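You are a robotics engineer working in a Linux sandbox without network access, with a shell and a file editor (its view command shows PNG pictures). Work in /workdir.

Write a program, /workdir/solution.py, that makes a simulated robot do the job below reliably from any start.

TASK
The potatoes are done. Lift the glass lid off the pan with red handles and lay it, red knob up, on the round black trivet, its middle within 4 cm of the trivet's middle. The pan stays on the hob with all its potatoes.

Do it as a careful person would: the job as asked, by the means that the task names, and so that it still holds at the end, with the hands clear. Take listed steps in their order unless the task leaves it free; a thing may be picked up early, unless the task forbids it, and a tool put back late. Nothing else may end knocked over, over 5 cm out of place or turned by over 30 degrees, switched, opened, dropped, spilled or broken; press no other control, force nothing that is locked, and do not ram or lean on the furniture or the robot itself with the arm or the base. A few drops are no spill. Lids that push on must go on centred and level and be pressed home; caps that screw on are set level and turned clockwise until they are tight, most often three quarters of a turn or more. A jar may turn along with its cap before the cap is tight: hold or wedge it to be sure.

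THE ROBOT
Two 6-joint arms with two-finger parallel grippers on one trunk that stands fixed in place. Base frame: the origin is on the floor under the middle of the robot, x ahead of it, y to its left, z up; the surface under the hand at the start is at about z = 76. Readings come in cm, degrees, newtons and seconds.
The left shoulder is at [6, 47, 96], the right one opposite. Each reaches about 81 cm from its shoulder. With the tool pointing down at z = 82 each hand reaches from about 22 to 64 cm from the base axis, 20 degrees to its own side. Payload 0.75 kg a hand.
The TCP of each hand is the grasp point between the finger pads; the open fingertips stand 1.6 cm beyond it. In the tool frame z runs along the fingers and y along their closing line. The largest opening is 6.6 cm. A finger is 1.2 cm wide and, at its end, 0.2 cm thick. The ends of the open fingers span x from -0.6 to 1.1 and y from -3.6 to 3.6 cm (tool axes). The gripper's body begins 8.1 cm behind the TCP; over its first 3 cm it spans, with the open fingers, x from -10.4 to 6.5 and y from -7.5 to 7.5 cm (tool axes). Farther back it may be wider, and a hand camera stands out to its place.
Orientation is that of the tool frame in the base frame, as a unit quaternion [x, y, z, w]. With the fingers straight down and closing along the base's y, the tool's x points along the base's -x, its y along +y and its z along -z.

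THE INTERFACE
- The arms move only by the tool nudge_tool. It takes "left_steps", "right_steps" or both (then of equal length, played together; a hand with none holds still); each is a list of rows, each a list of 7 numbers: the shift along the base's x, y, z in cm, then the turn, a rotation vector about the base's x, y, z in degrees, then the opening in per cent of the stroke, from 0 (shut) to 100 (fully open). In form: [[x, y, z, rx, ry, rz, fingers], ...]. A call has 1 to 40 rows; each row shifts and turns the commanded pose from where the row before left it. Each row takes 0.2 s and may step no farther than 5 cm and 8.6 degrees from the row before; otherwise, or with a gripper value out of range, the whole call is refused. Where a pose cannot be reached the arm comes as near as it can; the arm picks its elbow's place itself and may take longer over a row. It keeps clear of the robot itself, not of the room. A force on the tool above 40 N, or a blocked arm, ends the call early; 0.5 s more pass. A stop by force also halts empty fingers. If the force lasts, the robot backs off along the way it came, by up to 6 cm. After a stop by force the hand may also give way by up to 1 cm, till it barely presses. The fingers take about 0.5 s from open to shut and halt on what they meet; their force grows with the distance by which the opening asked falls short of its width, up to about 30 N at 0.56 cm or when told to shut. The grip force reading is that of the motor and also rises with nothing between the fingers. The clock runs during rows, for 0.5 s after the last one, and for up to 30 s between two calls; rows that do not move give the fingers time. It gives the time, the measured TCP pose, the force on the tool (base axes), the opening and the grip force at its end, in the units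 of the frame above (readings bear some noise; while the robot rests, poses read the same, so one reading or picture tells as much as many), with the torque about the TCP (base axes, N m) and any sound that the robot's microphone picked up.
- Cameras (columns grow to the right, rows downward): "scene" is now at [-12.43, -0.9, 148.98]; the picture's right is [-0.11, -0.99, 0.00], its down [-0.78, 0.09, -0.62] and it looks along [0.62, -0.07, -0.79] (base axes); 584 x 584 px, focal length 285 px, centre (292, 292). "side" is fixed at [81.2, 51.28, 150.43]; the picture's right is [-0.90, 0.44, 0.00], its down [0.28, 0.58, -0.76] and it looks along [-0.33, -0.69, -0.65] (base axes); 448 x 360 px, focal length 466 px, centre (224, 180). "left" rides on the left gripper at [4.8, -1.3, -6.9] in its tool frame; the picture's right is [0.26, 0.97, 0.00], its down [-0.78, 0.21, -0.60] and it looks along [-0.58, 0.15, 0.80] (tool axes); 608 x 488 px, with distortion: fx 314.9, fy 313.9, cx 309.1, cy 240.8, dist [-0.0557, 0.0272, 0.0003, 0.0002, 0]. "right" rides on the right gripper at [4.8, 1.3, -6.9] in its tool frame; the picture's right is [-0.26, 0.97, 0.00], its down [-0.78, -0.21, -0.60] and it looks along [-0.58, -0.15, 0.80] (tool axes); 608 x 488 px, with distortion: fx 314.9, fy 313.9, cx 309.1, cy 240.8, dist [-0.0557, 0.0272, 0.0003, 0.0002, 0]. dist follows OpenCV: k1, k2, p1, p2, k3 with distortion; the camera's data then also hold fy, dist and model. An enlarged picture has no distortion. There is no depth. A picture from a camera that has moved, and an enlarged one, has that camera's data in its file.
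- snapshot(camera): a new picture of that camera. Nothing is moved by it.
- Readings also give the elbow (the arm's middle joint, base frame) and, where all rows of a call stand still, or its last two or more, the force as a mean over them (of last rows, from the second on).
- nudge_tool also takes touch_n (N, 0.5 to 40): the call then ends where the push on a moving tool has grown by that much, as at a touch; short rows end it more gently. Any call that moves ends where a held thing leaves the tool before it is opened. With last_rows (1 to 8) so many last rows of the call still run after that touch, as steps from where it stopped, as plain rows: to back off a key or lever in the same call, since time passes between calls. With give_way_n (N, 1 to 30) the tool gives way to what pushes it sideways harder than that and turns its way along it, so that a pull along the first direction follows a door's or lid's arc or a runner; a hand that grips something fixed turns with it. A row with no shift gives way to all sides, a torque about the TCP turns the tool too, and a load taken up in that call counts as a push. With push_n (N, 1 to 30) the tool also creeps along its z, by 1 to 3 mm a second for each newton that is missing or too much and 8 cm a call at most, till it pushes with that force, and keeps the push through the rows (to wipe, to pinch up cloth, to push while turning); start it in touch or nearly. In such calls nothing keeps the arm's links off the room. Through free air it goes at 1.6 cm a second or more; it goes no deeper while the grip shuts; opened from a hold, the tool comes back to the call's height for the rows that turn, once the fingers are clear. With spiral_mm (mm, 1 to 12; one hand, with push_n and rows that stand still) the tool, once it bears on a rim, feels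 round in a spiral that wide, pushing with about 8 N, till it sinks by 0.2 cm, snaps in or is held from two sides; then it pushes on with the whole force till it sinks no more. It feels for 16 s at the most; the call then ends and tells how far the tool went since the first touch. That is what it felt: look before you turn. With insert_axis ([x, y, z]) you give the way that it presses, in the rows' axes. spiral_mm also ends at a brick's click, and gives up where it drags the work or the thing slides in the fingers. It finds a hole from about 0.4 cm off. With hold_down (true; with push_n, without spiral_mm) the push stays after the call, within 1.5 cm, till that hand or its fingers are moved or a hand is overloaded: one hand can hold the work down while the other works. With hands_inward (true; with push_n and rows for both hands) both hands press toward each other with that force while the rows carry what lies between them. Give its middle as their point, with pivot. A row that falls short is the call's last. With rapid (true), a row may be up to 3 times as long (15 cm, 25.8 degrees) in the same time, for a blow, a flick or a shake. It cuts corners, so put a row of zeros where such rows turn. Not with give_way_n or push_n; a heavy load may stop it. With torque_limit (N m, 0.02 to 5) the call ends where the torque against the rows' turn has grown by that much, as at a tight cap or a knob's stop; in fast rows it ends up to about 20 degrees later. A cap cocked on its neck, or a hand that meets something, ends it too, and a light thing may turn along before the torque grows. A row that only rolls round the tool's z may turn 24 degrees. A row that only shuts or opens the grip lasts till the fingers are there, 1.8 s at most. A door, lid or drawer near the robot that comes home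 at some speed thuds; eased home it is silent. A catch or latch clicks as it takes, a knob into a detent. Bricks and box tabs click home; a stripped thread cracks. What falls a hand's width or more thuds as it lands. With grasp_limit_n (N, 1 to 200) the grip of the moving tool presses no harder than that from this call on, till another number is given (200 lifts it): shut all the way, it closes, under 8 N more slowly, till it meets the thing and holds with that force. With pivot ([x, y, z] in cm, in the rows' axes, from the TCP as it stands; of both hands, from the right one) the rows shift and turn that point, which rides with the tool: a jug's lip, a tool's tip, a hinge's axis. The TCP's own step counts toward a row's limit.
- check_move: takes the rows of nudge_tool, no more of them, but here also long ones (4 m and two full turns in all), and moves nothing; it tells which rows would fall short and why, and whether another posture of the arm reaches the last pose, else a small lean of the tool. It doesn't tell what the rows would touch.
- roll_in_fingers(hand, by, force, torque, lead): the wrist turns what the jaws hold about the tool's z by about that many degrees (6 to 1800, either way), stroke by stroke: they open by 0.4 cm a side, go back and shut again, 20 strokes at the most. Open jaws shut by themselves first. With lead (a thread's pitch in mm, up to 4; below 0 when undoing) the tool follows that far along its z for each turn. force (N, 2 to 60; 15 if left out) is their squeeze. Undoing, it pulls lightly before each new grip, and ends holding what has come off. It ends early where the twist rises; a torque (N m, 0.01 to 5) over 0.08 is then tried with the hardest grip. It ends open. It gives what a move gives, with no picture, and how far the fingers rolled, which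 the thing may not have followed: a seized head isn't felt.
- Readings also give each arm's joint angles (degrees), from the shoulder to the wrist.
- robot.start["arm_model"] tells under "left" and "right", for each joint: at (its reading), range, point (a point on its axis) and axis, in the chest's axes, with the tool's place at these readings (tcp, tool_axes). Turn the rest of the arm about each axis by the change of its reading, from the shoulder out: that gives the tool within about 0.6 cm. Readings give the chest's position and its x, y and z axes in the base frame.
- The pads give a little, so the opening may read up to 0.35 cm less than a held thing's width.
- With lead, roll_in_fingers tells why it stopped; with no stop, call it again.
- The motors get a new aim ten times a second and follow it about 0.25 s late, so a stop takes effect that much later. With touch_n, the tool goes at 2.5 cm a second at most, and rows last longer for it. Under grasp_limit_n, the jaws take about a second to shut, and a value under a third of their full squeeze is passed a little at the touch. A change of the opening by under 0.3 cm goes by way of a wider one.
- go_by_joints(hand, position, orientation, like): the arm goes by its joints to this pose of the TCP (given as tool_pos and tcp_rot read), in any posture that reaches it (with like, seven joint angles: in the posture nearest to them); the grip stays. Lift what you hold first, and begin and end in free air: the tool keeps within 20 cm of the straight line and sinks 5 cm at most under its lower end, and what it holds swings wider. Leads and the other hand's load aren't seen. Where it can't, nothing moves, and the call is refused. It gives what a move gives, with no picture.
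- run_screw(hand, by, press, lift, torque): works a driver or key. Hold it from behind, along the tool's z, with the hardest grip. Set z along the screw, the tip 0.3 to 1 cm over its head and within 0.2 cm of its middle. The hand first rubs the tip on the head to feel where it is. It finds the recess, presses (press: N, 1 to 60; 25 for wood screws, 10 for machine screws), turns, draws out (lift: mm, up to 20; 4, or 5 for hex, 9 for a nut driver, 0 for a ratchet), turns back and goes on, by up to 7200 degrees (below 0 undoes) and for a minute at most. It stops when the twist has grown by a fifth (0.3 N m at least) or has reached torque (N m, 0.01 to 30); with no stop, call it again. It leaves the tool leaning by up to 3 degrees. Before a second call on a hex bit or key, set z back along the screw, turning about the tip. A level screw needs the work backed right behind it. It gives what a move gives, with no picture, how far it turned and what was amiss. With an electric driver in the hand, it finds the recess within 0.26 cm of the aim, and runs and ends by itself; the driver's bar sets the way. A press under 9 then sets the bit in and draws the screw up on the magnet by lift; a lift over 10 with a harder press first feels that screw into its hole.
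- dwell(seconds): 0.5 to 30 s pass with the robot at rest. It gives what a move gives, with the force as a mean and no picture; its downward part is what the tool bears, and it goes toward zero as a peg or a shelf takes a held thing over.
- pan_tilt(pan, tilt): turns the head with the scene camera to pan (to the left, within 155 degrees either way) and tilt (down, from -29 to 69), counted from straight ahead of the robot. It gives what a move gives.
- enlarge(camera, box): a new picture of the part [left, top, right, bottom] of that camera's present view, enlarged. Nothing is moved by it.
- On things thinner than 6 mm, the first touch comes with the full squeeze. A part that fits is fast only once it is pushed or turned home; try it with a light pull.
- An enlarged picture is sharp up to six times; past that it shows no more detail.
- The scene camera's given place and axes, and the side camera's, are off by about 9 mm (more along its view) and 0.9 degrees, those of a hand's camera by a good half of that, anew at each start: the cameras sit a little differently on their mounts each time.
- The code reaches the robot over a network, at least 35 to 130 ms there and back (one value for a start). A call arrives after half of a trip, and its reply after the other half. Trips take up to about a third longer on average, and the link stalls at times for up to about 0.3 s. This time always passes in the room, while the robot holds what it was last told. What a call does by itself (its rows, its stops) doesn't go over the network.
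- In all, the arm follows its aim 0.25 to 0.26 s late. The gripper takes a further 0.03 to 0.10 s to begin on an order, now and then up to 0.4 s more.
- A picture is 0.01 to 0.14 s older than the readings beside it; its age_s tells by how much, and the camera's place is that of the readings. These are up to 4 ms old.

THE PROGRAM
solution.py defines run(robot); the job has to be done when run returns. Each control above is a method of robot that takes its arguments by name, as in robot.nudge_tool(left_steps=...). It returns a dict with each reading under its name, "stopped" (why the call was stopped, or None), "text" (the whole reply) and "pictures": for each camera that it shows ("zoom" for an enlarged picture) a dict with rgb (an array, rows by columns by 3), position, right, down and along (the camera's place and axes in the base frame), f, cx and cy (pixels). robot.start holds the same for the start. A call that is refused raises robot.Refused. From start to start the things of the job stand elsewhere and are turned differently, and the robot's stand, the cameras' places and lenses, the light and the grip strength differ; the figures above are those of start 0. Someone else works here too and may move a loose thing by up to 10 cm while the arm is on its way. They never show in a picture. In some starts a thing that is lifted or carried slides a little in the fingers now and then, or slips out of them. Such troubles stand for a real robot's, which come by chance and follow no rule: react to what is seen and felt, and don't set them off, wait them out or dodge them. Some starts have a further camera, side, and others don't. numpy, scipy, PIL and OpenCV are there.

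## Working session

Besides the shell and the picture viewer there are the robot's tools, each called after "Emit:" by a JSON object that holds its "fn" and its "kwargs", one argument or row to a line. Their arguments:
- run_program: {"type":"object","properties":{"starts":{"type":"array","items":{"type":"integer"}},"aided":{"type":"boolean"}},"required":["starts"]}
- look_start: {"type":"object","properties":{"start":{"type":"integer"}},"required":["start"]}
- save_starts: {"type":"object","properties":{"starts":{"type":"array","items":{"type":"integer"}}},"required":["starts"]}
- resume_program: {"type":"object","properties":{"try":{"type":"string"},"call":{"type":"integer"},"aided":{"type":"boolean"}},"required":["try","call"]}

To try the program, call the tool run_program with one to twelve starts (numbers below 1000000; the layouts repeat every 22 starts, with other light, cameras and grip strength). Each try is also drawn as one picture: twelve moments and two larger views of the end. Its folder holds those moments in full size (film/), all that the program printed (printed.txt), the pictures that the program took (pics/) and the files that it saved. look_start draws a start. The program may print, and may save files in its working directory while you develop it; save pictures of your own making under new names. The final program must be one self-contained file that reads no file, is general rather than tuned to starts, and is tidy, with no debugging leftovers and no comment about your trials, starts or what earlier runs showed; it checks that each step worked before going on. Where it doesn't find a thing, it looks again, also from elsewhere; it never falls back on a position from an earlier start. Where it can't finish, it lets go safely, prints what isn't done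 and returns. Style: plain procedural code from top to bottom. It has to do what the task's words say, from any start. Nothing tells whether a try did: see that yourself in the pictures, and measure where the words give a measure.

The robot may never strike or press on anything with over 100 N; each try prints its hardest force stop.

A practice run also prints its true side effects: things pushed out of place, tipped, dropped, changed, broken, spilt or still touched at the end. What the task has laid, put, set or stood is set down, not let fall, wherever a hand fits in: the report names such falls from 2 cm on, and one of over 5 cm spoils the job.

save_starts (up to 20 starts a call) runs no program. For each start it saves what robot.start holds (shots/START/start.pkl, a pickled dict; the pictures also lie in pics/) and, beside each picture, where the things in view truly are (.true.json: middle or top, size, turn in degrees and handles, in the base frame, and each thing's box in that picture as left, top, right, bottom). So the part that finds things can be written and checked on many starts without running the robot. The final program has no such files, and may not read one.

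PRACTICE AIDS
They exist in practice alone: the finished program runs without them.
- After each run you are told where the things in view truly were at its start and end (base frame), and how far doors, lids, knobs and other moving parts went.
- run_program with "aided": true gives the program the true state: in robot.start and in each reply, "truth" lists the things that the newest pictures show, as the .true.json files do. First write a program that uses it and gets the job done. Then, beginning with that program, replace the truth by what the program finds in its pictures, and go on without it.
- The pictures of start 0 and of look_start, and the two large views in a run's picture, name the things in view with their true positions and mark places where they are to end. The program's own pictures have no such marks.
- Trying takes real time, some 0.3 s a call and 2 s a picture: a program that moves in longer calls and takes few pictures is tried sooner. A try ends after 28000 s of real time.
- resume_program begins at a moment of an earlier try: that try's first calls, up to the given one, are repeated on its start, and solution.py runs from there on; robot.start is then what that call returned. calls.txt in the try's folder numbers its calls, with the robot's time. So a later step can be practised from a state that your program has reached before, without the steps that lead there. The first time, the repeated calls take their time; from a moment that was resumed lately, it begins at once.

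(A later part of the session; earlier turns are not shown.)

```bash
cd /workdir; ls; cat mk.sh lg.sh ex.sh; wc main.py; cat dbg.py
```

```text
act.py
base.py
co.py
col.py
dbg.py
e1.py
e2.py
e3.py
e4.py
e5.py
ex.sh
exp_head.py
exp_head2.py
exp_tail.py
exp_tail2.py
fr.py
geo.py
ik.py
kin.py
lg.sh
m.png
m0.png
m12.png
main.py
main_v1.py
main_v2.py
mk.sh
mont.py
pics
runs
see.py
shots
solution.py
start0
t1.py
t2.py
t3.py
t4.py
tab.py
tips.py
# development build: the log goes to a file, only the verdict is printed
cat main.py dbg.py > solution.py
cat >> solution.py <<'X'
import builtins
LOG = []
def print(*a):
    LOG.append(" ".join(map(str, a)))
    if LOG[-1].startswith(("Done", "Not")) or "!!" in LOG[-1]: builtins.print(LOG[-1][:8], LOG[-1].split("!!")[-1][:200])
_run = run
def run(robot):
    try: _run(robot)
    finally: open("log.txt", "w").write("\n".join(LOG) + "\n")
X
grep -v "knob fits" runs/$1/log.txt | sed -n "/${2:-grip plan}/,\$p" | cut -c1-${3:-210}
# experiment build: main + debug + the experiment's own run()
cat main.py dbg.py > solution.py
cat >> solution.py <<'Y'
def make_arm(robot, hand="right", opening=0, pitch=20, shift=(0.32, 0.69, 0.46)):
    side = 1 if hand == "left" else -1
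    arm = {"hand": hand, "side": side, "shoulder": SHOULDER * [1, side, 1], "now": robot.start, "opening": opening, "tilt": tilted(pitch)}
    arm["now"] = robot.dwell(seconds=0.5) if hand + "_tool_pos" not in robot.start else robot.start
    pic = snapshot(robot, hand)
    arm["camera_shift"] = camera_axes(pic) @ orientation(arm).apply(shift)
    return arm
_debug = debug
def debug(*a):
    if a[0] != "knob fits": _debug(*a)
Y
cat $1 >> solution.py
  714  3915 32061 main.py


np.set_printoptions(precision=2, suppress=True, linewidth=250)
def debug(*a): print("     ", *a)
def debug_arm(arm, d):
    n, h = arm["now"], arm["hand"]
    e = [l.replace("(right hand)", "").replace("the force on the tool passed its limit at", "").split(";")[0].split("(the readings")[0][:70] for l in n["text"].split("\n") if not l.startswith(("left_", "right_", "left joints", "right joints", "chest", "head", "clock", "stops so"))]
    t = [(*x["centre"], x["tilt"]) for x in n.get("truth", []) if x["name"] in ("glass pan lid",)]
    print(f"{n['clock']:.1f} {h[0]} by", d[:3].round(1), "at", np.round(n[h + "_tool_pos"], 1), "F", round(float(np.linalg.norm(n[h + "_wrist_force"]))), n[h + "_wrist_force"][2], "w", n[h + "_grip_width"], "q", np.round(n[h + "_joint angles"]).astype(int)[[0,1,3,4,5,6]], *t, "!!" if e or n["stopped"] else "", e or n["stopped"] or "")
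```

```bash
cd /workdir; sed -n 1,420p main.py
```

```text
"""Lift the glass lid off the pan by its knob and lay it on the trivet. Lengths in cm, base frame."""
import cv2
import numpy as np
from scipy import ndimage
from scipy.interpolate import interp1d
from scipy.optimize import least_squares
from scipy.spatial.transform import Rotation

UP = np.array([0.0, 0.0, 1.0])
TABLE_Z = 76.0

# The things. Heights on the lid count from the middle of the knob's head.
TRIVET_RADIUS = 9.0
TRIVET_RING_Z = TABLE_Z + 1.4
HOB_SIDE_Z = TABLE_Z + 3.5
LID_RADIUS = 12.55
LID_RIM_BELOW_HEAD = 5.6
LID_FOOT_BELOW_HEAD = 6.3
LAID_HEAD_Z = TABLE_Z + LID_FOOT_BELOW_HEAD + 0.5
KNOB_RADIUS = 2.56
KNOB_PROFILE = [(2.05, -2.8), (2.02, -2.5), (1.17, -2.05), (1.15, -1.25), (1.28, -1.0),
                (2.5, -0.32), (2.56, 0.05), (2.37, 0.38), (1.35, 0.8)]

# The robot. Finger points and the grip point are in the tool frame.
SHOULDER = np.array([6.0, 47.0, 96.0])
ARM_LENGTH = 60.6
HAND_LENGTH = 20.0
DECK_EDGE_X = 17.5
DECK_Z = 83.4
FINGER_TIPS = np.array([[0.7, -3.3, 1.6], [0.7, 3.3, 1.6]])
FINGER_ROOTS = np.array([[0.7, -3.8, -1.5], [0.7, 3.8, -1.5]])
GRIP_HEIGHT = -0.4
GRIP_DEPTHS = np.arange(2.4, -0.3, -0.1)
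HEAD_TILT = 50
LIFTING_REACH = 63.0
SINKING_LEAD, HOLDING_LEAD, RISING_LEAD = 0.9, 2.5, 3.8
LEAST_BEND = 8.5
HOVER_HEAD_Z = DECK_Z + LID_FOOT_BELOW_HEAD + 3.0
ATTEMPTS = 1


# ---------------------------------------------------------------- camera geometry

def unit(v):
    return v / np.linalg.norm(v, axis=-1, keepdims=True)


def level_distance(a, b):
    return np.linalg.norm((a - b)[..., :2], axis=-1)


def camera_axes(pic):
    return np.array([pic["right"], pic["down"], pic["along"]], float)


def lens(pic):
    matrix = np.array([[pic["f"], 0, pic["cx"]], [0, pic.get("fy", pic["f"]), pic["cy"]], [0, 0, 1]], float)
    return matrix, np.array(pic.get("dist", np.zeros(5)), float)


def project(pic, points):
    local = (points.reshape(-1, 3) - pic["position"]) @ camera_axes(pic).T
    matrix, (k1, k2, _, _, k3) = lens(pic)
    flat = local[:, :2] / np.maximum(local[:, 2:], 1e-3)
    r2 = np.minimum((flat ** 2).sum(1, keepdims=True), 4.0)
    flat = flat * (1 + r2 * (k1 + r2 * (k2 + r2 * k3)))
    return (flat * np.diag(matrix)[:2] + matrix[:2, 2]).reshape(points.shape[:-1] + (2,))


def rays(pic, pixels):
    flat = cv2.undistortPoints(np.asarray(pixels, float).reshape(-1, 1, 2), *lens(pic))[:, 0]
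    return unit(np.c_[flat, np.ones(len(flat))] @ camera_axes(pic))


def at_height(pic, point, height):
    """The point at that height which the camera sees in the same direction."""
    sight = point - pic["position"]
    return pic["position"] + sight * (height - pic["position"][2]) / sight[2]


def colours_at(pic, points):
    """Colours of a 2-D array of points; white where they lie outside the picture."""
    pixels = np.clip(project(pic, points), -9, 9999).astype(np.float32)
    return cv2.remap(pic["rgb"].astype(np.float32), pixels[..., 0], pixels[..., 1], cv2.INTER_LINEAR,
                     borderValue=(255, 255, 255))


def snapshot(robot, camera):
    return robot.snapshot(camera=camera)["pictures"][camera]


def close_up(robot, camera, pic, point, reach):
    """A new, enlarged picture of what lies within reach of the point; pic is the camera's present view."""
    size = np.array(pic["rgb"].shape[1::-1])
    half = np.clip(reach * pic["f"] / np.linalg.norm(point - pic["position"]), 30, size.min() / 2 - 1)
    middle = np.clip(project(pic, point), half, size - 1 - half)
    box = [int(v) for v in np.r_[middle - half, middle + half]]
    return robot.enlarge(camera=camera, box=box)["pictures"]["zoom"]


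# ---------------------------------------------------------------- finding the knob

def knob_distance_field(cell=0.025, half=8.0):
    """Signed distance from the knob's surface as a function of radius and height."""
    section = np.array(KNOB_PROFILE + [(-r, h) for r, h in reversed(KNOB_PROFILE)])
    solid = np.zeros((int(2 * half / cell),) * 2, np.uint8)
    cv2.fillPoly(solid, [np.round((section + half) / cell).astype(np.int32)], 1)
    field = (ndimage.distance_transform_edt(1 - solid) - ndimage.distance_transform_edt(solid)) * cell
    return lambda r, h: ndimage.map_coordinates(field, [(h + half) / cell, (r + half) / cell], order=1, mode="nearest")


KNOB_DISTANCE = knob_distance_field()


def red_outlines(pic):
    r, g, b = cv2.split(cv2.GaussianBlur(pic["rgb"].astype(np.float32), (0, 0), 0.6))
    mask = ((r - 2 * g + b) / (r + 12) > 0.47).astype(np.uint8)
    outlines = cv2.findContours(mask, cv2.RETR_EXTERNAL, cv2.CHAIN_APPROX_NONE)[0]
    return [o[:, 0] for o in outlines if cv2.contourArea(o) > 25]


def rough_head(pic, outline):
    """Where the knob's head would be if this outline were the knob's."""
    edge = rays(pic, outline)
    sight = unit(edge.mean(0))
    distance = 2 * KNOB_RADIUS / np.ptp(edge @ unit(np.cross(sight, UP)))
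    return pic["position"] + distance * sight + 0.7 * UP


def fit_knob(pic, outline, guess):
    """Place and tilt the knob's shape so that the rays through the outline graze it."""
    eye = pic["position"]
    edge = rays(pic, outline[np.linspace(0, len(outline) - 1, 120).astype(int)])
    distance = np.linalg.norm(guess - eye)
    pixel = distance / pic["f"]
    along = np.linspace(-3.6, 3.6, 61)

    def gaps(x):
        axis = unit(np.r_[x[3:], 1.0])
        points = eye - x[:3] + edge[:, None] * ((edge @ (x[:3] - axis - eye))[:, None] + along)[..., None]
        height = points @ axis
        radius = np.sqrt(np.maximum((points ** 2).sum(-1) - height ** 2, 0))
        return KNOB_DISTANCE(radius, height).min(1) + 0.9 * pixel

    x = np.r_[guess, 0.0, 0.0]
    for scale in (0.3, 0.06):
        x = least_squares(lambda v: np.r_[gaps(v), 0.3 * v[3:]], x, loss="cauchy", f_scale=scale,
                          x_scale=[1, 1, 1, 0.3, 0.3], max_nfev=40).x
        if eye[2] < x[2] - 1:
            # Seen from this low, the glass hides the knob's foot.
            level = eye[2] + level_distance(eye, x[:3]) * edge[:, 2] / np.hypot(edge[:, 0], edge[:, 1])
            edge = edge[level > min(x[2] - 1.6, np.median(level))]
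    plausible = abs(np.linalg.norm(x[:3] - eye) / distance - 1) < 0.3
    match = np.mean(np.abs(gaps(x)) < 0.1 + 0.7 * pixel) if plausible else 0.0
    return {"head": x[:3], "axis": unit(np.r_[x[3:], 1.0]), "match": match}


def knob_near(pic, expected, within, least_match):
    """The best fit of the knob to the red shapes around the expected place, or None."""
    fits = []
    for outline in red_outlines(pic):
        guess = rough_head(pic, outline)
        if np.linalg.norm(guess - expected) < within + 2:
            fits.append(fit_knob(pic, outline, guess))
        if cv2.pointPolygonTest(outline, tuple(project(pic, expected).tolist()), False) > 0:
            fits.append(fit_knob(pic, outline, expected))
    debug("knob fits", [(f["head"], f["axis"], round(f["match"], 2)) for f in fits])
    fits = [f for f in fits if f["match"] >= least_match and np.linalg.norm(f["head"] - expected) < within]
    return max(fits, key=lambda f: f["match"], default=None)


def find_knob(robot, camera, pic):
    """Enlarge each red shape that has about the knob's size, until one has its outline too."""
    outlines = sorted(red_outlines(pic), key=lambda o: -cv2.contourArea(o) / cv2.arcLength(o, True) ** 2)
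    guesses = [rough_head(pic, o) for o in outlines]
    for guess in [g for g in guesses if TABLE_Z - 18 < g[2] < TABLE_Z + 36][:6]:
        knob = knob_near(close_up(robot, camera, pic, guess, 14), guess, 30, 0.8)
        if knob and TABLE_Z < knob["head"][2] < TABLE_Z + 28:
            return dict(knob, eye=pic["position"])
    return None


# ---------------------------------------------------------------- finding the trivet and its surroundings

def wood_and_iron(colours):
    """How much each colour looks like the table's wood, and like a dark grey thing (0 to 1)."""
    r, g, b = np.moveaxis(colours, -1, 0)
    warmth = (r - b) / (r + 8)
    wood = np.clip((warmth - 0.17) / 0.2, 0, 1) * np.clip((0.8 - g / (r + 1)) / 0.1, 0, 1)
    iron = np.clip((0.37 - warmth) / 0.2, 0, 1) * np.clip((170 - g) / 40, 0, 1)
    return wood, iron


def level_grid(height, cell):
    x, y = np.meshgrid(np.arange(10, 95, cell), np.arange(-80, 80, cell), indexing="ij")
    return np.dstack([x, y, np.full_like(x, height)])


def compass(count):
    angles = np.linspace(0, 2 * np.pi, count, endpoint=False)
    return np.c_[np.cos(angles), np.sin(angles), np.zeros(count)]


def fit_ring(pic, middle, radius, dark):
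    """Fit a level circle to a ring's outer edge against the wood; also give the share of it that was seen."""
    ways = compass(180)
    for width in (2.4, 1.2):
        points = middle + ways[:, None] * np.arange(radius - width, radius + width + 0.5, 0.05)[:, None]
        wood, iron = wood_and_iron(colours_at(pic, points))
        step = (ndimage.uniform_filter1d(iron if dark else 1 - wood, 11, axis=1, origin=5)
                + ndimage.uniform_filter1d(wood, 15, axis=1, origin=-7))
        edge = points[np.arange(len(ways)), step.argmax(1)][step.max(1) > 1.5]
        if len(edge) < 25:
            return middle, 0.0
        fit = least_squares(lambda c: np.linalg.norm(edge[:, :2] - c, axis=1) - radius, middle[:2],
                            loss="cauchy", f_scale=0.2)
        middle = np.r_[fit.x, middle[2]]
    return middle, np.sum(np.abs(fit.fun) < 0.35) / len(ways)


def spot_trivet(pic, least_seen=0.33, cell=0.4):
    """The middle of the best dark ring of the trivet's size with wood around it, or None."""
    grid = level_grid(TRIVET_RING_Z, cell)
    wood, iron = wood_and_iron(colours_at(pic, grid))
    score = np.zeros_like(wood)
    ways = compass(48)[:, :2]
    for way in ways:
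        ring = np.roll(iron, np.round(-way * (TRIVET_RADIUS - 0.6) / cell).astype(int), (0, 1))
        around = np.roll(wood, np.round(-way * (TRIVET_RADIUS + 1.0) / cell).astype(int), (0, 1))
        score += np.minimum(ring, around) / len(ways)
    middle, seen = fit_ring(pic, grid[np.unravel_index(score.argmax(), score.shape)], TRIVET_RADIUS, True)
    debug("trivet", middle, round(float(score.max()), 2), round(seen, 2))
    return middle if score.max() > 0.3 and seen > least_seen else None


def find_trivet(robot, camera, pic, knob):
    """Enlarge the likeliest place of the trivet, and the lid's place if the lid is low enough to cover it."""
    places = [spot_trivet(pic, 0.15)]
    if knob and knob["head"][2] < LAID_HEAD_Z + 4:
        places.append(np.r_[knob["head"][:2], TRIVET_RING_Z])
    for place in places:
        trivet = None if place is None else spot_trivet(close_up(robot, camera, pic, place, 20))
        if trivet is not None:
            return trivet
    return None


def surroundings(pic, pan, trivet, cell=0.4):
    """The two things the lid must pass on its way down: the edge of the robot's deck, and the hob."""
    x, y = np.meshgrid(np.arange(DECK_EDGE_X - 4.5, DECK_EDGE_X + 4.5, 0.1), trivet[1] + np.arange(-18.0, 19.0))
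    strip = colours_at(pic, np.dstack([x, y, np.full_like(x, DECK_Z)]))
    unlike_deck = np.linalg.norm(strip - strip[:, :3].mean(1, keepdims=True), axis=2)
    half_way = np.maximum(unlike_deck.max(1, keepdims=True) / 2, 12)
    deck_x = np.median(x[0, np.argmax(unlike_deck > half_way, axis=1)])

    grid = level_grid(HOB_SIDE_Z, cell)
    dark = wood_and_iron(colours_at(pic, grid))[1] > 0.5
    dark &= level_distance(grid, at_height(pic, trivet, HOB_SIDE_Z)) > TRIVET_RADIUS + 1.5
    labels = ndimage.label(ndimage.binary_opening(dark, iterations=2))[0]
    hob = np.isin(labels, labels[level_distance(grid, pan) < 20]) & (labels > 0)
    return {"deck_x": deck_x, "hob": grid[hob & ~ndimage.binary_erosion(hob)]}


def landing_spot(trivet, around, clearance):
    """The place nearest to the trivet's middle at which the wider lid keeps clear of the deck and the hob."""
    offsets = (compass(24)[:, None] * np.arange(0, 2.71, 0.15)[:, None]).reshape(-1, 3)
    spots = trivet + offsets
    room = spots[:, 0] - around["deck_x"]
    if len(around["hob"]):
        room = np.minimum(room, level_distance(spots[:, None], around["hob"]).min(1))
    best = np.argmax(np.minimum(room - LID_RADIUS, clearance) - 0.3 * np.linalg.norm(offsets, axis=1))
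    debug("spot offset", offsets[best], "room", room[best] - LID_RADIUS)
    return spots[best]


# ---------------------------------------------------------------- moving an arm

def reading(arm, name):
    return arm["now"][arm["hand"] + "_" + name]


def position(arm):
    return np.array(reading(arm, "tool_pos"))


def orientation(arm):
    return Rotation.from_quat(reading(arm, "tcp_rot"))


def heading(arm, points):
    """The tool's level direction at these points.

    It is swung inward from the line to the shoulder: the wrist then never passes through its straight,
    singular pose, and stays away from the shoulder where the point is near.
    """
    out = points - arm["shoulder"]
    swing = np.interp(np.hypot(out[..., 0], out[..., 1]), [28, 40, 52, 68, 78], [72, 55, 35, 15, 8])
    angle = np.arctan2(out[..., 1], out[..., 0]) - arm["side"] * np.radians(swing)
    return Rotation.from_rotvec(angle[..., None] * UP)


def tilted(pitch, roll=0.0):
    """The tool's turn from its heading, with the fingers pointing pitch degrees below the level."""
    return Rotation.from_euler("YZ", [90 + pitch, roll], degrees=True)


def arm_shape(arm, points, rotations):
    """The upper arm's rise above the level and the elbow's bend, in degrees, at these poses of the tool."""
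    wrist = points - HAND_LENGTH * rotations.apply(UP) - arm["shoulder"]
    half_bend = np.arccos(np.minimum(np.linalg.norm(wrist, axis=-1) / ARM_LENGTH, 1.0))
    return np.degrees(np.arcsin(unit(wrist)[..., 2]) + half_bend), np.degrees(2 * half_bend)


def play(robot, arm, rows):
    """Run rows of shifts and turns with the present opening; False if they were cut short."""
    for first in range(0, len(rows), 40):
        steps = [[*map(float, row), arm["opening"]] for row in rows[first:first + 40]]
        arm["now"] = robot.nudge_tool(**{arm["hand"] + "_steps": steps})
        debug_arm(arm, np.sum(rows, 0))
        if arm["now"]["stopped"] or arm["hand"] + " hand out of reach" in arm["now"]["text"]:
            return False
    return True


def follow(robot, arm, poses, pace):
    """Follow poses(share) from share 0 to 1, gently at both ends; pace is in cm a row.

    The elbow is slowed as it straightens, because there its friction reads as a large force on the tool.
    """
    shares = np.linspace(0, 1, 201)
    points, rotations = poses(shares)
    bend = arm_shape(arm, points, rotations)[1]
    effort = np.max([np.linalg.norm(np.diff(points, axis=0), axis=1) / pace,
                     np.degrees((rotations[1:] * rotations[:-1].inv()).magnitude()) / min(3.5 * pace, 5.5),
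                     np.abs(np.diff(bend)) / np.maximum(bend[1:] / 22, 1.0)], axis=0)
    effort = np.r_[0, np.cumsum(effort + 1e-6)]
    time = np.linspace(0, 1, int(1.2 * effort[-1]) + 3)
    eased = time - 0.5 * np.sin(2 * np.pi * time) / (2 * np.pi)
    points, rotations = poses(np.interp(eased * effort[-1], effort, shares))
    turns = (rotations[1:] * rotations[:-1].inv()).as_rotvec(degrees=True)
    return play(robot, arm, np.c_[np.diff(points, axis=0), turns])


def move(robot, arm, goal, pace=3.0):
    """Go straight to the goal, ending in the arm's tilt; go on after a stop, which friction alone can cause."""
    for _ in range(4):
        start = position(arm)
        tilt = heading(arm, start).inv() * orientation(arm)
        turn = (arm["tilt"] * tilt.inv()).as_rotvec()

        def poses(shares):
            points = start + shares[:, None] * (goal - start)
            return points, heading(arm, points) * Rotation.from_rotvec(shares[:, None] * turn) * tilt

        if follow(robot, arm, poses, pace):
            return True
        if np.linalg.norm(position(arm) - start) < 0.5:
            break
    return False


def set_fingers(robot, arm, opening):
    arm["opening"] = opening
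    play(robot, arm, np.zeros((4, 6)))


def park(robot, arm):
    """Take the hand up and to its own side, out of the head camera's view."""
    arm["tilt"] = tilted(90)
    return move(robot, arm, np.array([32.0, 58.0 * arm["side"], TABLE_Z + 30]), 3.5)


# ---------------------------------------------------------------- moving a loaded arm by its posture
# A posture is the arm's bearing, the upper arm's rise, the elbow's bend, and the hand's swing, pitch and roll.

def posture(arm):
    wrist = position(arm) - HAND_LENGTH * orientation(arm).apply(UP) - arm["shoulder"]
    bearing = np.degrees(np.arctan2(wrist[1], wrist[0]))
    pointing, slope, roll = orientation(arm).as_euler("ZYZ", degrees=True)
    upper, bend = arm_shape(arm, position(arm), orientation(arm))
    return np.array([bearing, upper, bend, (pointing - bearing + 180) % 360 - 180, slope - 90, roll])


def held_head(arm):
    return position(arm) + orientation(arm).apply(arm["grip"])


def posture_at(arm, head, swing):
    """The posture with this swing that holds the lid level, its knob's head at this point."""
    hand = (Rotation.from_euler("Z", swing, degrees=True) * tilted(arm["pitch"])).apply(arm["grip"] + HAND_LENGTH * UP)
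    out = head - arm["shoulder"]
    ahead = np.sqrt(max(out[0] ** 2 + out[1] ** 2 - hand[1] ** 2, 1.0))
    reach, rise = ahead - hand[0], out[2] - hand[2]
    half_bend = np.arccos(min(np.hypot(reach, rise) / ARM_LENGTH, 1.0))
    bearing = np.arctan2(out[1], out[0]) - np.arctan2(hand[1], ahead)
    return np.r_[np.degrees([bearing, np.arctan2(rise, reach) + half_bend, 2 * half_bend]), swing, arm["pitch"], 0.0]


def easiest_posture(arm, head, most_swing):
    """The posture for this point that spares the shoulder a rise, by swinging the hand further inward."""
    _, upper, _, swing, _, _ = arm["posture"]
    for amount in np.arange(np.clip(abs(swing) - 6, 10, most_swing - 1), most_swing, 0.25):
        found = posture_at(arm, head, -arm["side"] * amount)
        if found[1] <= upper - 0.5:
            break
    return found


def commanded_poses(arm, postures):
    """The tool's poses to command for rows of a posture and a lead: the angle by which the soft shoulder trails."""
    bearing, upper, bend, _, _, _, lead = np.radians(postures).T
    plane = Rotation.from_euler("ZY", np.c_[bearing, -lead])
    rotations = plane * Rotation.from_euler("ZYZ", postures[:, 3:6] + [0, 90, 0], degrees=True)
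    rise, reach = upper - bend / 2, ARM_LENGTH * np.cos(bend / 2)
    wrist = plane.apply(np.c_[reach * np.cos(rise), 0 * rise, reach * np.sin(rise)])
    return arm["shoulder"] + wrist + HAND_LENGTH * rotations.apply(UP), rotations


def brace(robot, arm):
    """Command the present posture anew, with the shoulder set to hold the lid's weight."""
```

```bash
cd /workdir; sed -n 420,1000p main.py
```

```text
    """Command the present posture anew, with the shoulder set to hold the lid's weight."""
    arm["posture"], arm["lead"] = posture(arm), HOLDING_LEAD
    points, rotations = commanded_poses(arm, np.r_[arm["posture"], arm["lead"]][None])
    arm["now"] = robot.go_by_joints(hand=arm["hand"], position=points[0].tolist(),
                                    orientation=rotations[0].as_quat().tolist(), like=reading(arm, "joint angles"))
    debug_arm(arm, np.zeros(3))
    return not arm["now"]["stopped"]


def holding(arm):
    return arm["opening"] == 0 and 3.0 < reading(arm, "grip_width") < 5.6


def drive(robot, arm, goal, pace):
    """Take the braced arm to the goal posture, bracing again after a stop. False if it is stuck or loses the lid."""
    for _ in range(6):
        start, lead = arm["posture"], arm["lead"]
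        if abs(goal[1] - start[1]) > 0.2:
            arm["lead"] = RISING_LEAD if goal[1] > start[1] else SINKING_LEAD
        arm["posture"] = goal
        path = interp1d([0, 0.2, 1], np.c_[[start, start, goal], [lead, arm["lead"], arm["lead"]]], axis=0)
        done = follow(robot, arm, lambda shares: commanded_poses(arm, path(np.clip(shares, 0, 1))), pace)
        debug("posture", posture(arm).round(1), "off", (goal - posture(arm)).round(1))
        if arm["opening"] == 0 and not holding(arm):
            return False
        if done:
            return True
        if not any(brace(robot, arm) for _ in range(3)):
            return False
    return False


# ---------------------------------------------------------------- the hand's camera

def camera_shift(arm, pic):
    """How far the hand's camera sits off its given place (camera axes), judged by the open fingertips."""
    brightness = cv2.GaussianBlur(pic["rgb"].max(2).astype(np.float32), (0, 0), 0.7)
    tips = position(arm) + orientation(arm).apply(FINGER_TIPS)
    roots = position(arm) + orientation(arm).apply(FINGER_ROOTS)
    seen = []
    for tip, root in zip(project(pic, tips), project(pic, roots)):
        left, top = np.round(tip - 70).astype(int)
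        patch = brightness[top:top + 140, left:left + 140]
        labels = ndimage.label(ndimage.binary_opening(patch < 0.72 * np.percentile(patch, 80)))[0]
        rooted = labels[-1][labels[-1] > 0]
        if not len(rooted):
            return None
        finger = np.argwhere(labels == np.bincount(rooted).argmax())[:, ::-1] + [left, top]
        way = unit(tip - root)
        seen.append(finger[np.argsort(finger @ way)[-3:]].mean(0) + 1.5 * way)
    fit = least_squares(lambda shift: (project(pic, tips - shift) - seen).ravel(), np.zeros(3))
    debug("calibration", np.array(seen).ravel(), orientation(arm).inv().apply(fit.x), fit.fun)
    if np.abs(fit.fun).max() > 4 or np.linalg.norm(fit.x) > 2.2:
        return None
    return camera_axes(pic) @ fit.x


def knob_from_hand(robot, arm, expected, within):
    pic = snapshot(robot, arm["hand"])
    pic = dict(pic, position=pic["position"] + arm["camera_shift"] @ camera_axes(pic))
    knob = knob_near(pic, expected, within, 0.55)
    if knob:
        knob["in_tool"] = orientation(arm).inv().apply(knob["head"] - position(arm))
        debug("in tool", knob["in_tool"], orientation(arm).inv().apply(knob["axis"]))
    return knob


def check_grip(robot, arm):
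    """Whether the fingers hold the knob; note where it now sits in them, for it may slide."""
    if not holding(arm):
        return False
    knob = knob_from_hand(robot, arm, held_head(arm), 2.5)
    if knob:
        arm["grip"] = knob["in_tool"]
    return True


# ---------------------------------------------------------------- the steps of the job

def views(robot, arms):
    """Ever more pictures to search in: straight ahead, to both sides, from the side camera, from the hands."""
    for pan in (0, 35, -35):
        robot.pan_tilt(pan=pan, tilt=HEAD_TILT)
        yield "scene", snapshot(robot, "scene")
    if "side" in robot.start["pictures"]:
        yield "side", snapshot(robot, "side")
    for hand, arm in arms.items():
        arm["tilt"] = tilted(75)
        move(robot, arm, np.array([30.0, 22.0 * arm["side"], TABLE_Z + 42]))
        yield hand, snapshot(robot, hand)


def survey(robot, arms):
    """Find the knob and the trivet; end with the hands parked and the head looking ahead."""
    knob = trivet = None
    for count, (camera, pic) in enumerate(views(robot, arms)):
        if knob is None:
            knob = find_knob(robot, camera, pic)
        if trivet is None:
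            trivet = find_trivet(robot, camera, pic, knob)
        if camera in arms:
            park(robot, arms[camera])
        if knob is not None and trivet is not None:
            break
    if count:
        robot.pan_tilt(pan=0, tilt=HEAD_TILT)
    return knob, trivet


def lid_is_laid(knob, trivet):
    head = at_height({"position": knob["eye"]}, knob["head"], LAID_HEAD_Z)
    debug("laid?", knob["head"], head - trivet, knob["axis"])
    return (abs(knob["head"][2] - LAID_HEAD_Z) < 3.5 and knob["axis"][2] > np.cos(np.radians(11))
            and level_distance(head, trivet) < 3.5)


def plan_grip(arm, knob):
    """Set the deepest grip that leaves the elbow some bend for lifting.

    Deep between the fingers the knob's rim seats in their openings and cannot slide out. The pitch keeps
    both the fingertips and the hand's camera just above the glass.
    """
    facing = heading(arm, knob["head"])
    lean = np.cross(UP, facing.inv().apply(knob["axis"]))
    lean = Rotation.from_rotvec(lean if np.linalg.norm(lean) > np.sin(np.radians(9)) else np.zeros(3))
    for depth in GRIP_DEPTHS:
        arm["grip"] = np.array([GRIP_HEIGHT, 0.0, -depth])
        arm["pitch"] = 18.5 + 2.7 * depth
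        arm["tilt"] = lean * tilted(arm["pitch"])
        rotation = facing * arm["tilt"]
        if arm_shape(arm, knob["head"] - rotation.apply(arm["grip"]), rotation)[1] > LEAST_BEND + 8:
            break
    debug("grip plan", arm["grip"], arm["pitch"], lean.as_rotvec(degrees=True))
    return rotation


def grip_knob(robot, arm, head):
    """Bring the fingers round the knob's head, steering by the hand's camera, and shut them."""
    hand = arm["hand"]
    lookout = head - 14 * heading(arm, head).apply([1, 0, 0])
    lookout[2] = max(head[2] + 7, TABLE_Z + 26)
    for pitch in (20, 12, 28):
        arm["tilt"] = tilted(pitch)
        if not move(robot, arm, lookout):
            return False
        if arm["camera_shift"] is None:
            arm["camera_shift"] = camera_shift(arm, snapshot(robot, hand))
        if arm["camera_shift"] is not None:
            break
    else:
        return False
    if lookout[2] - head[2] > 10:
        arm["tilt"] = tilted(45)
        if not move(robot, arm, lookout - (lookout[2] - head[2] - 10) * UP):
            return False

    knob = knob_from_hand(robot, arm, head, 13)
    for gap in (10.0, 6.0, 2.5, 0.0):
        if knob is None or gap < 10 and np.linalg.norm(knob["head"] - head) > 2.5:
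            return False
        head = knob["head"]
        if gap > 2:
            rotation = plan_grip(arm, knob)
        if not move(robot, arm, head - rotation.apply(arm["grip"] + gap * UP) + 0.1 * gap * UP, 1.0):
            return False
        knob = knob_from_hand(robot, arm, head, 13)
    if knob is None or np.any(np.abs(knob["in_tool"] - arm["grip"]) > [0.6, 0.7, 0.8]):
        return False
    arm["grip"] = knob["in_tool"]
    set_fingers(robot, arm, 0)
    return holding(arm)


def lift(robot, arm):
    """Raise the lid straight off what it lies on. Far out, where the shoulder is too weak, the elbow does it."""
    head = held_head(arm)
    brace(robot, arm)
    goal = arm["posture"].copy()
    if level_distance(head, arm["shoulder"]) > LIFTING_REACH:
        goal[2] = max(goal[2] - 10, min(goal[2] - 7, LEAST_BEND), 4.0)
    else:
        lean = np.radians(np.hypot(goal[4] - arm["pitch"], goal[5]))
        rise = max(5.5 + LID_RADIUS * np.sin(lean), HOVER_HEAD_Z + 1 - head[2])
        goal += posture_at(arm, head + rise * UP, goal[3]) - posture_at(arm, head, goal[3])
    return drive(robot, arm, goal, 0.8) and check_grip(robot, arm) and held_head(arm)[2] > head[2] + 2.5


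def carry(robot, arm, spot):
    """Bring the lifted lid to hover over the spot.

    The hand swings inward first, which takes the lid away from the pan and shortens the shoulder's lever.
    If the shoulder must rise from near full stretch, it does so before the elbow bends: together, their
    frictions would read as more than the force limit.
    """
    hover = easiest_posture(arm, np.r_[spot[:2], HOVER_HEAD_Z], 117)
    bearing, upper, bend = arm["posture"][:3]
    inward, level = -arm["side"], hover[4:]
    route = [(np.r_[hover[0], upper, bend, hover[3:]], 2.5)]
    if hover[1] > upper and bend < 55:
        bearing = inward * max(inward * hover[0], inward * bearing + 8)
        raised = max(min(hover[1], 34), upper)
        route = [(np.r_[bearing, upper, LEAST_BEND, 120 * inward, level], 2.5),
                 (np.r_[bearing, raised + 1.5, LEAST_BEND, np.interp(raised, [20, 34], [118, 111]) * inward, level], 0.9)]
        if hover[1] > raised:
            route.append((np.r_[bearing, raised, 2 * raised - 11, hover[3:]], 2.5))
    route.append((hover, 1.6))
    return all(drive(robot, arm, *stage) for stage in route) and check_grip(robot, arm)


def aim(robot, arm, trivet, around, clearance):
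    """Line the hovering lid up with the trivet, both seen in one picture. Give the place for the knob, or None."""
    scene = snapshot(robot, "scene")
    for _ in range(4):
        head = held_head(arm)
        pic = close_up(robot, "scene", scene, (trivet + head) / 2, 27)
        rim_read = head - LID_RIM_BELOW_HEAD * UP
        rim, seen = fit_ring(pic, rim_read, LID_RADIUS, False)
        debug("rim", rim, rim - rim_read, seen)
        found = spot_trivet(pic)
        if found is not None:
            trivet = found
        shift = (landing_spot(trivet, around, clearance) - (rim if seen > 0.2 else rim_read)) * [1, 1, 0]
        debug("shift", shift)
        if np.linalg.norm(shift) < 1.0:
            break
        if not drive(robot, arm, easiest_posture(arm, np.r_[(head + shift)[:2], HOVER_HEAD_Z], 123), 1.5):
            return None
        if not check_grip(robot, arm):
            return None
    return head + shift


def lower(robot, arm, goal):
    """Lower the lid over the goal till it bears. Give the height of the knob's head then."""
    height, swing = held_head(arm)[2], arm["posture"][3]
    target, lag = goal.copy(), None
    while height > LAID_HEAD_Z - 5:
        step = 2.5 if held_head(arm)[2] > LAID_HEAD_Z + 3.5 else 1.0
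        height -= step
        swing += 0.5 * step * arm["side"]
        if not drive(robot, arm, posture_at(arm, np.r_[target[:2], height], swing), 1.0):
            break
        head = held_head(arm)
        lag = min(head[2] - height, 0.5 if lag is None else lag + 0.1)
        debug("lower", head, "off", (head - goal)[:2], "lag", round(head[2] - height, 2))
        if head[2] - height > lag + 0.75:
            break
        target += 0.6 * (goal - head)
    return held_head(arm)[2]


def let_go(robot, arm):
    """Open the fingers, leave the knob upward and park."""
    set_fingers(robot, arm, 100)
    brace(robot, arm)
    head, swing = held_head(arm), arm["posture"][3]
    if abs(swing) > 45:
        rise = posture_at(arm, head + 10 * UP, swing - 4 * arm["side"]) - posture_at(arm, head, swing)
        drive(robot, arm, arm["posture"] + rise, 1.2)
    else:
        back = position(arm) - 9 * orientation(arm).apply(UP) + 4 * UP
        move(robot, arm, back, 1.2)
        move(robot, arm, np.r_[back[:2], max(back[2] + 1, TABLE_Z + 20)], 2.0)
    park(robot, arm)


def run(robot):
    arms = {hand: {"hand": hand, "side": side, "shoulder": SHOULDER * [1, side, 1], "now": robot.start,
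                   "opening": 100, "camera_shift": None, "grip": np.zeros(3), "pitch": 25.0} for hand, side in (("left", 1), ("right", -1))}
    for arm in arms.values():
        park(robot, arm)
    around = None
    for attempt in range(ATTEMPTS + 1):
        knob, trivet = survey(robot, arms)
        if knob is None or trivet is None:
            print("Not done: the", "lid" if knob is None else "trivet", "was not found.")
            return
        if lid_is_laid(knob, trivet):
            print("Done: the lid lies on the trivet.")
            return
        if attempt == ATTEMPTS:
            break
        if around is None:
            around = surroundings(snapshot(robot, "scene"), knob["head"], trivet)
            debug("deck", around["deck_x"], "hob", level_distance(around["hob"], trivet).min() if len(around["hob"]) else None)
        arm = arms[min(arms, key=lambda h: level_distance(np.array([knob["head"], trivet]), arms[h]["shoulder"]).max())]
        if grip_knob(robot, arm, knob["head"]):
            goal = None
            if lift(robot, arm) and carry(robot, arm, landing_spot(trivet, around, 1.1)):
                goal = aim(robot, arm, trivet, around, 1.1)
            if holding(arm):
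                lower(robot, arm, held_head(arm) if goal is None else goal)
                check_grip(robot, arm)
        let_go(robot, arm)
    print("Not done: the lid does not lie on the trivet.")
```

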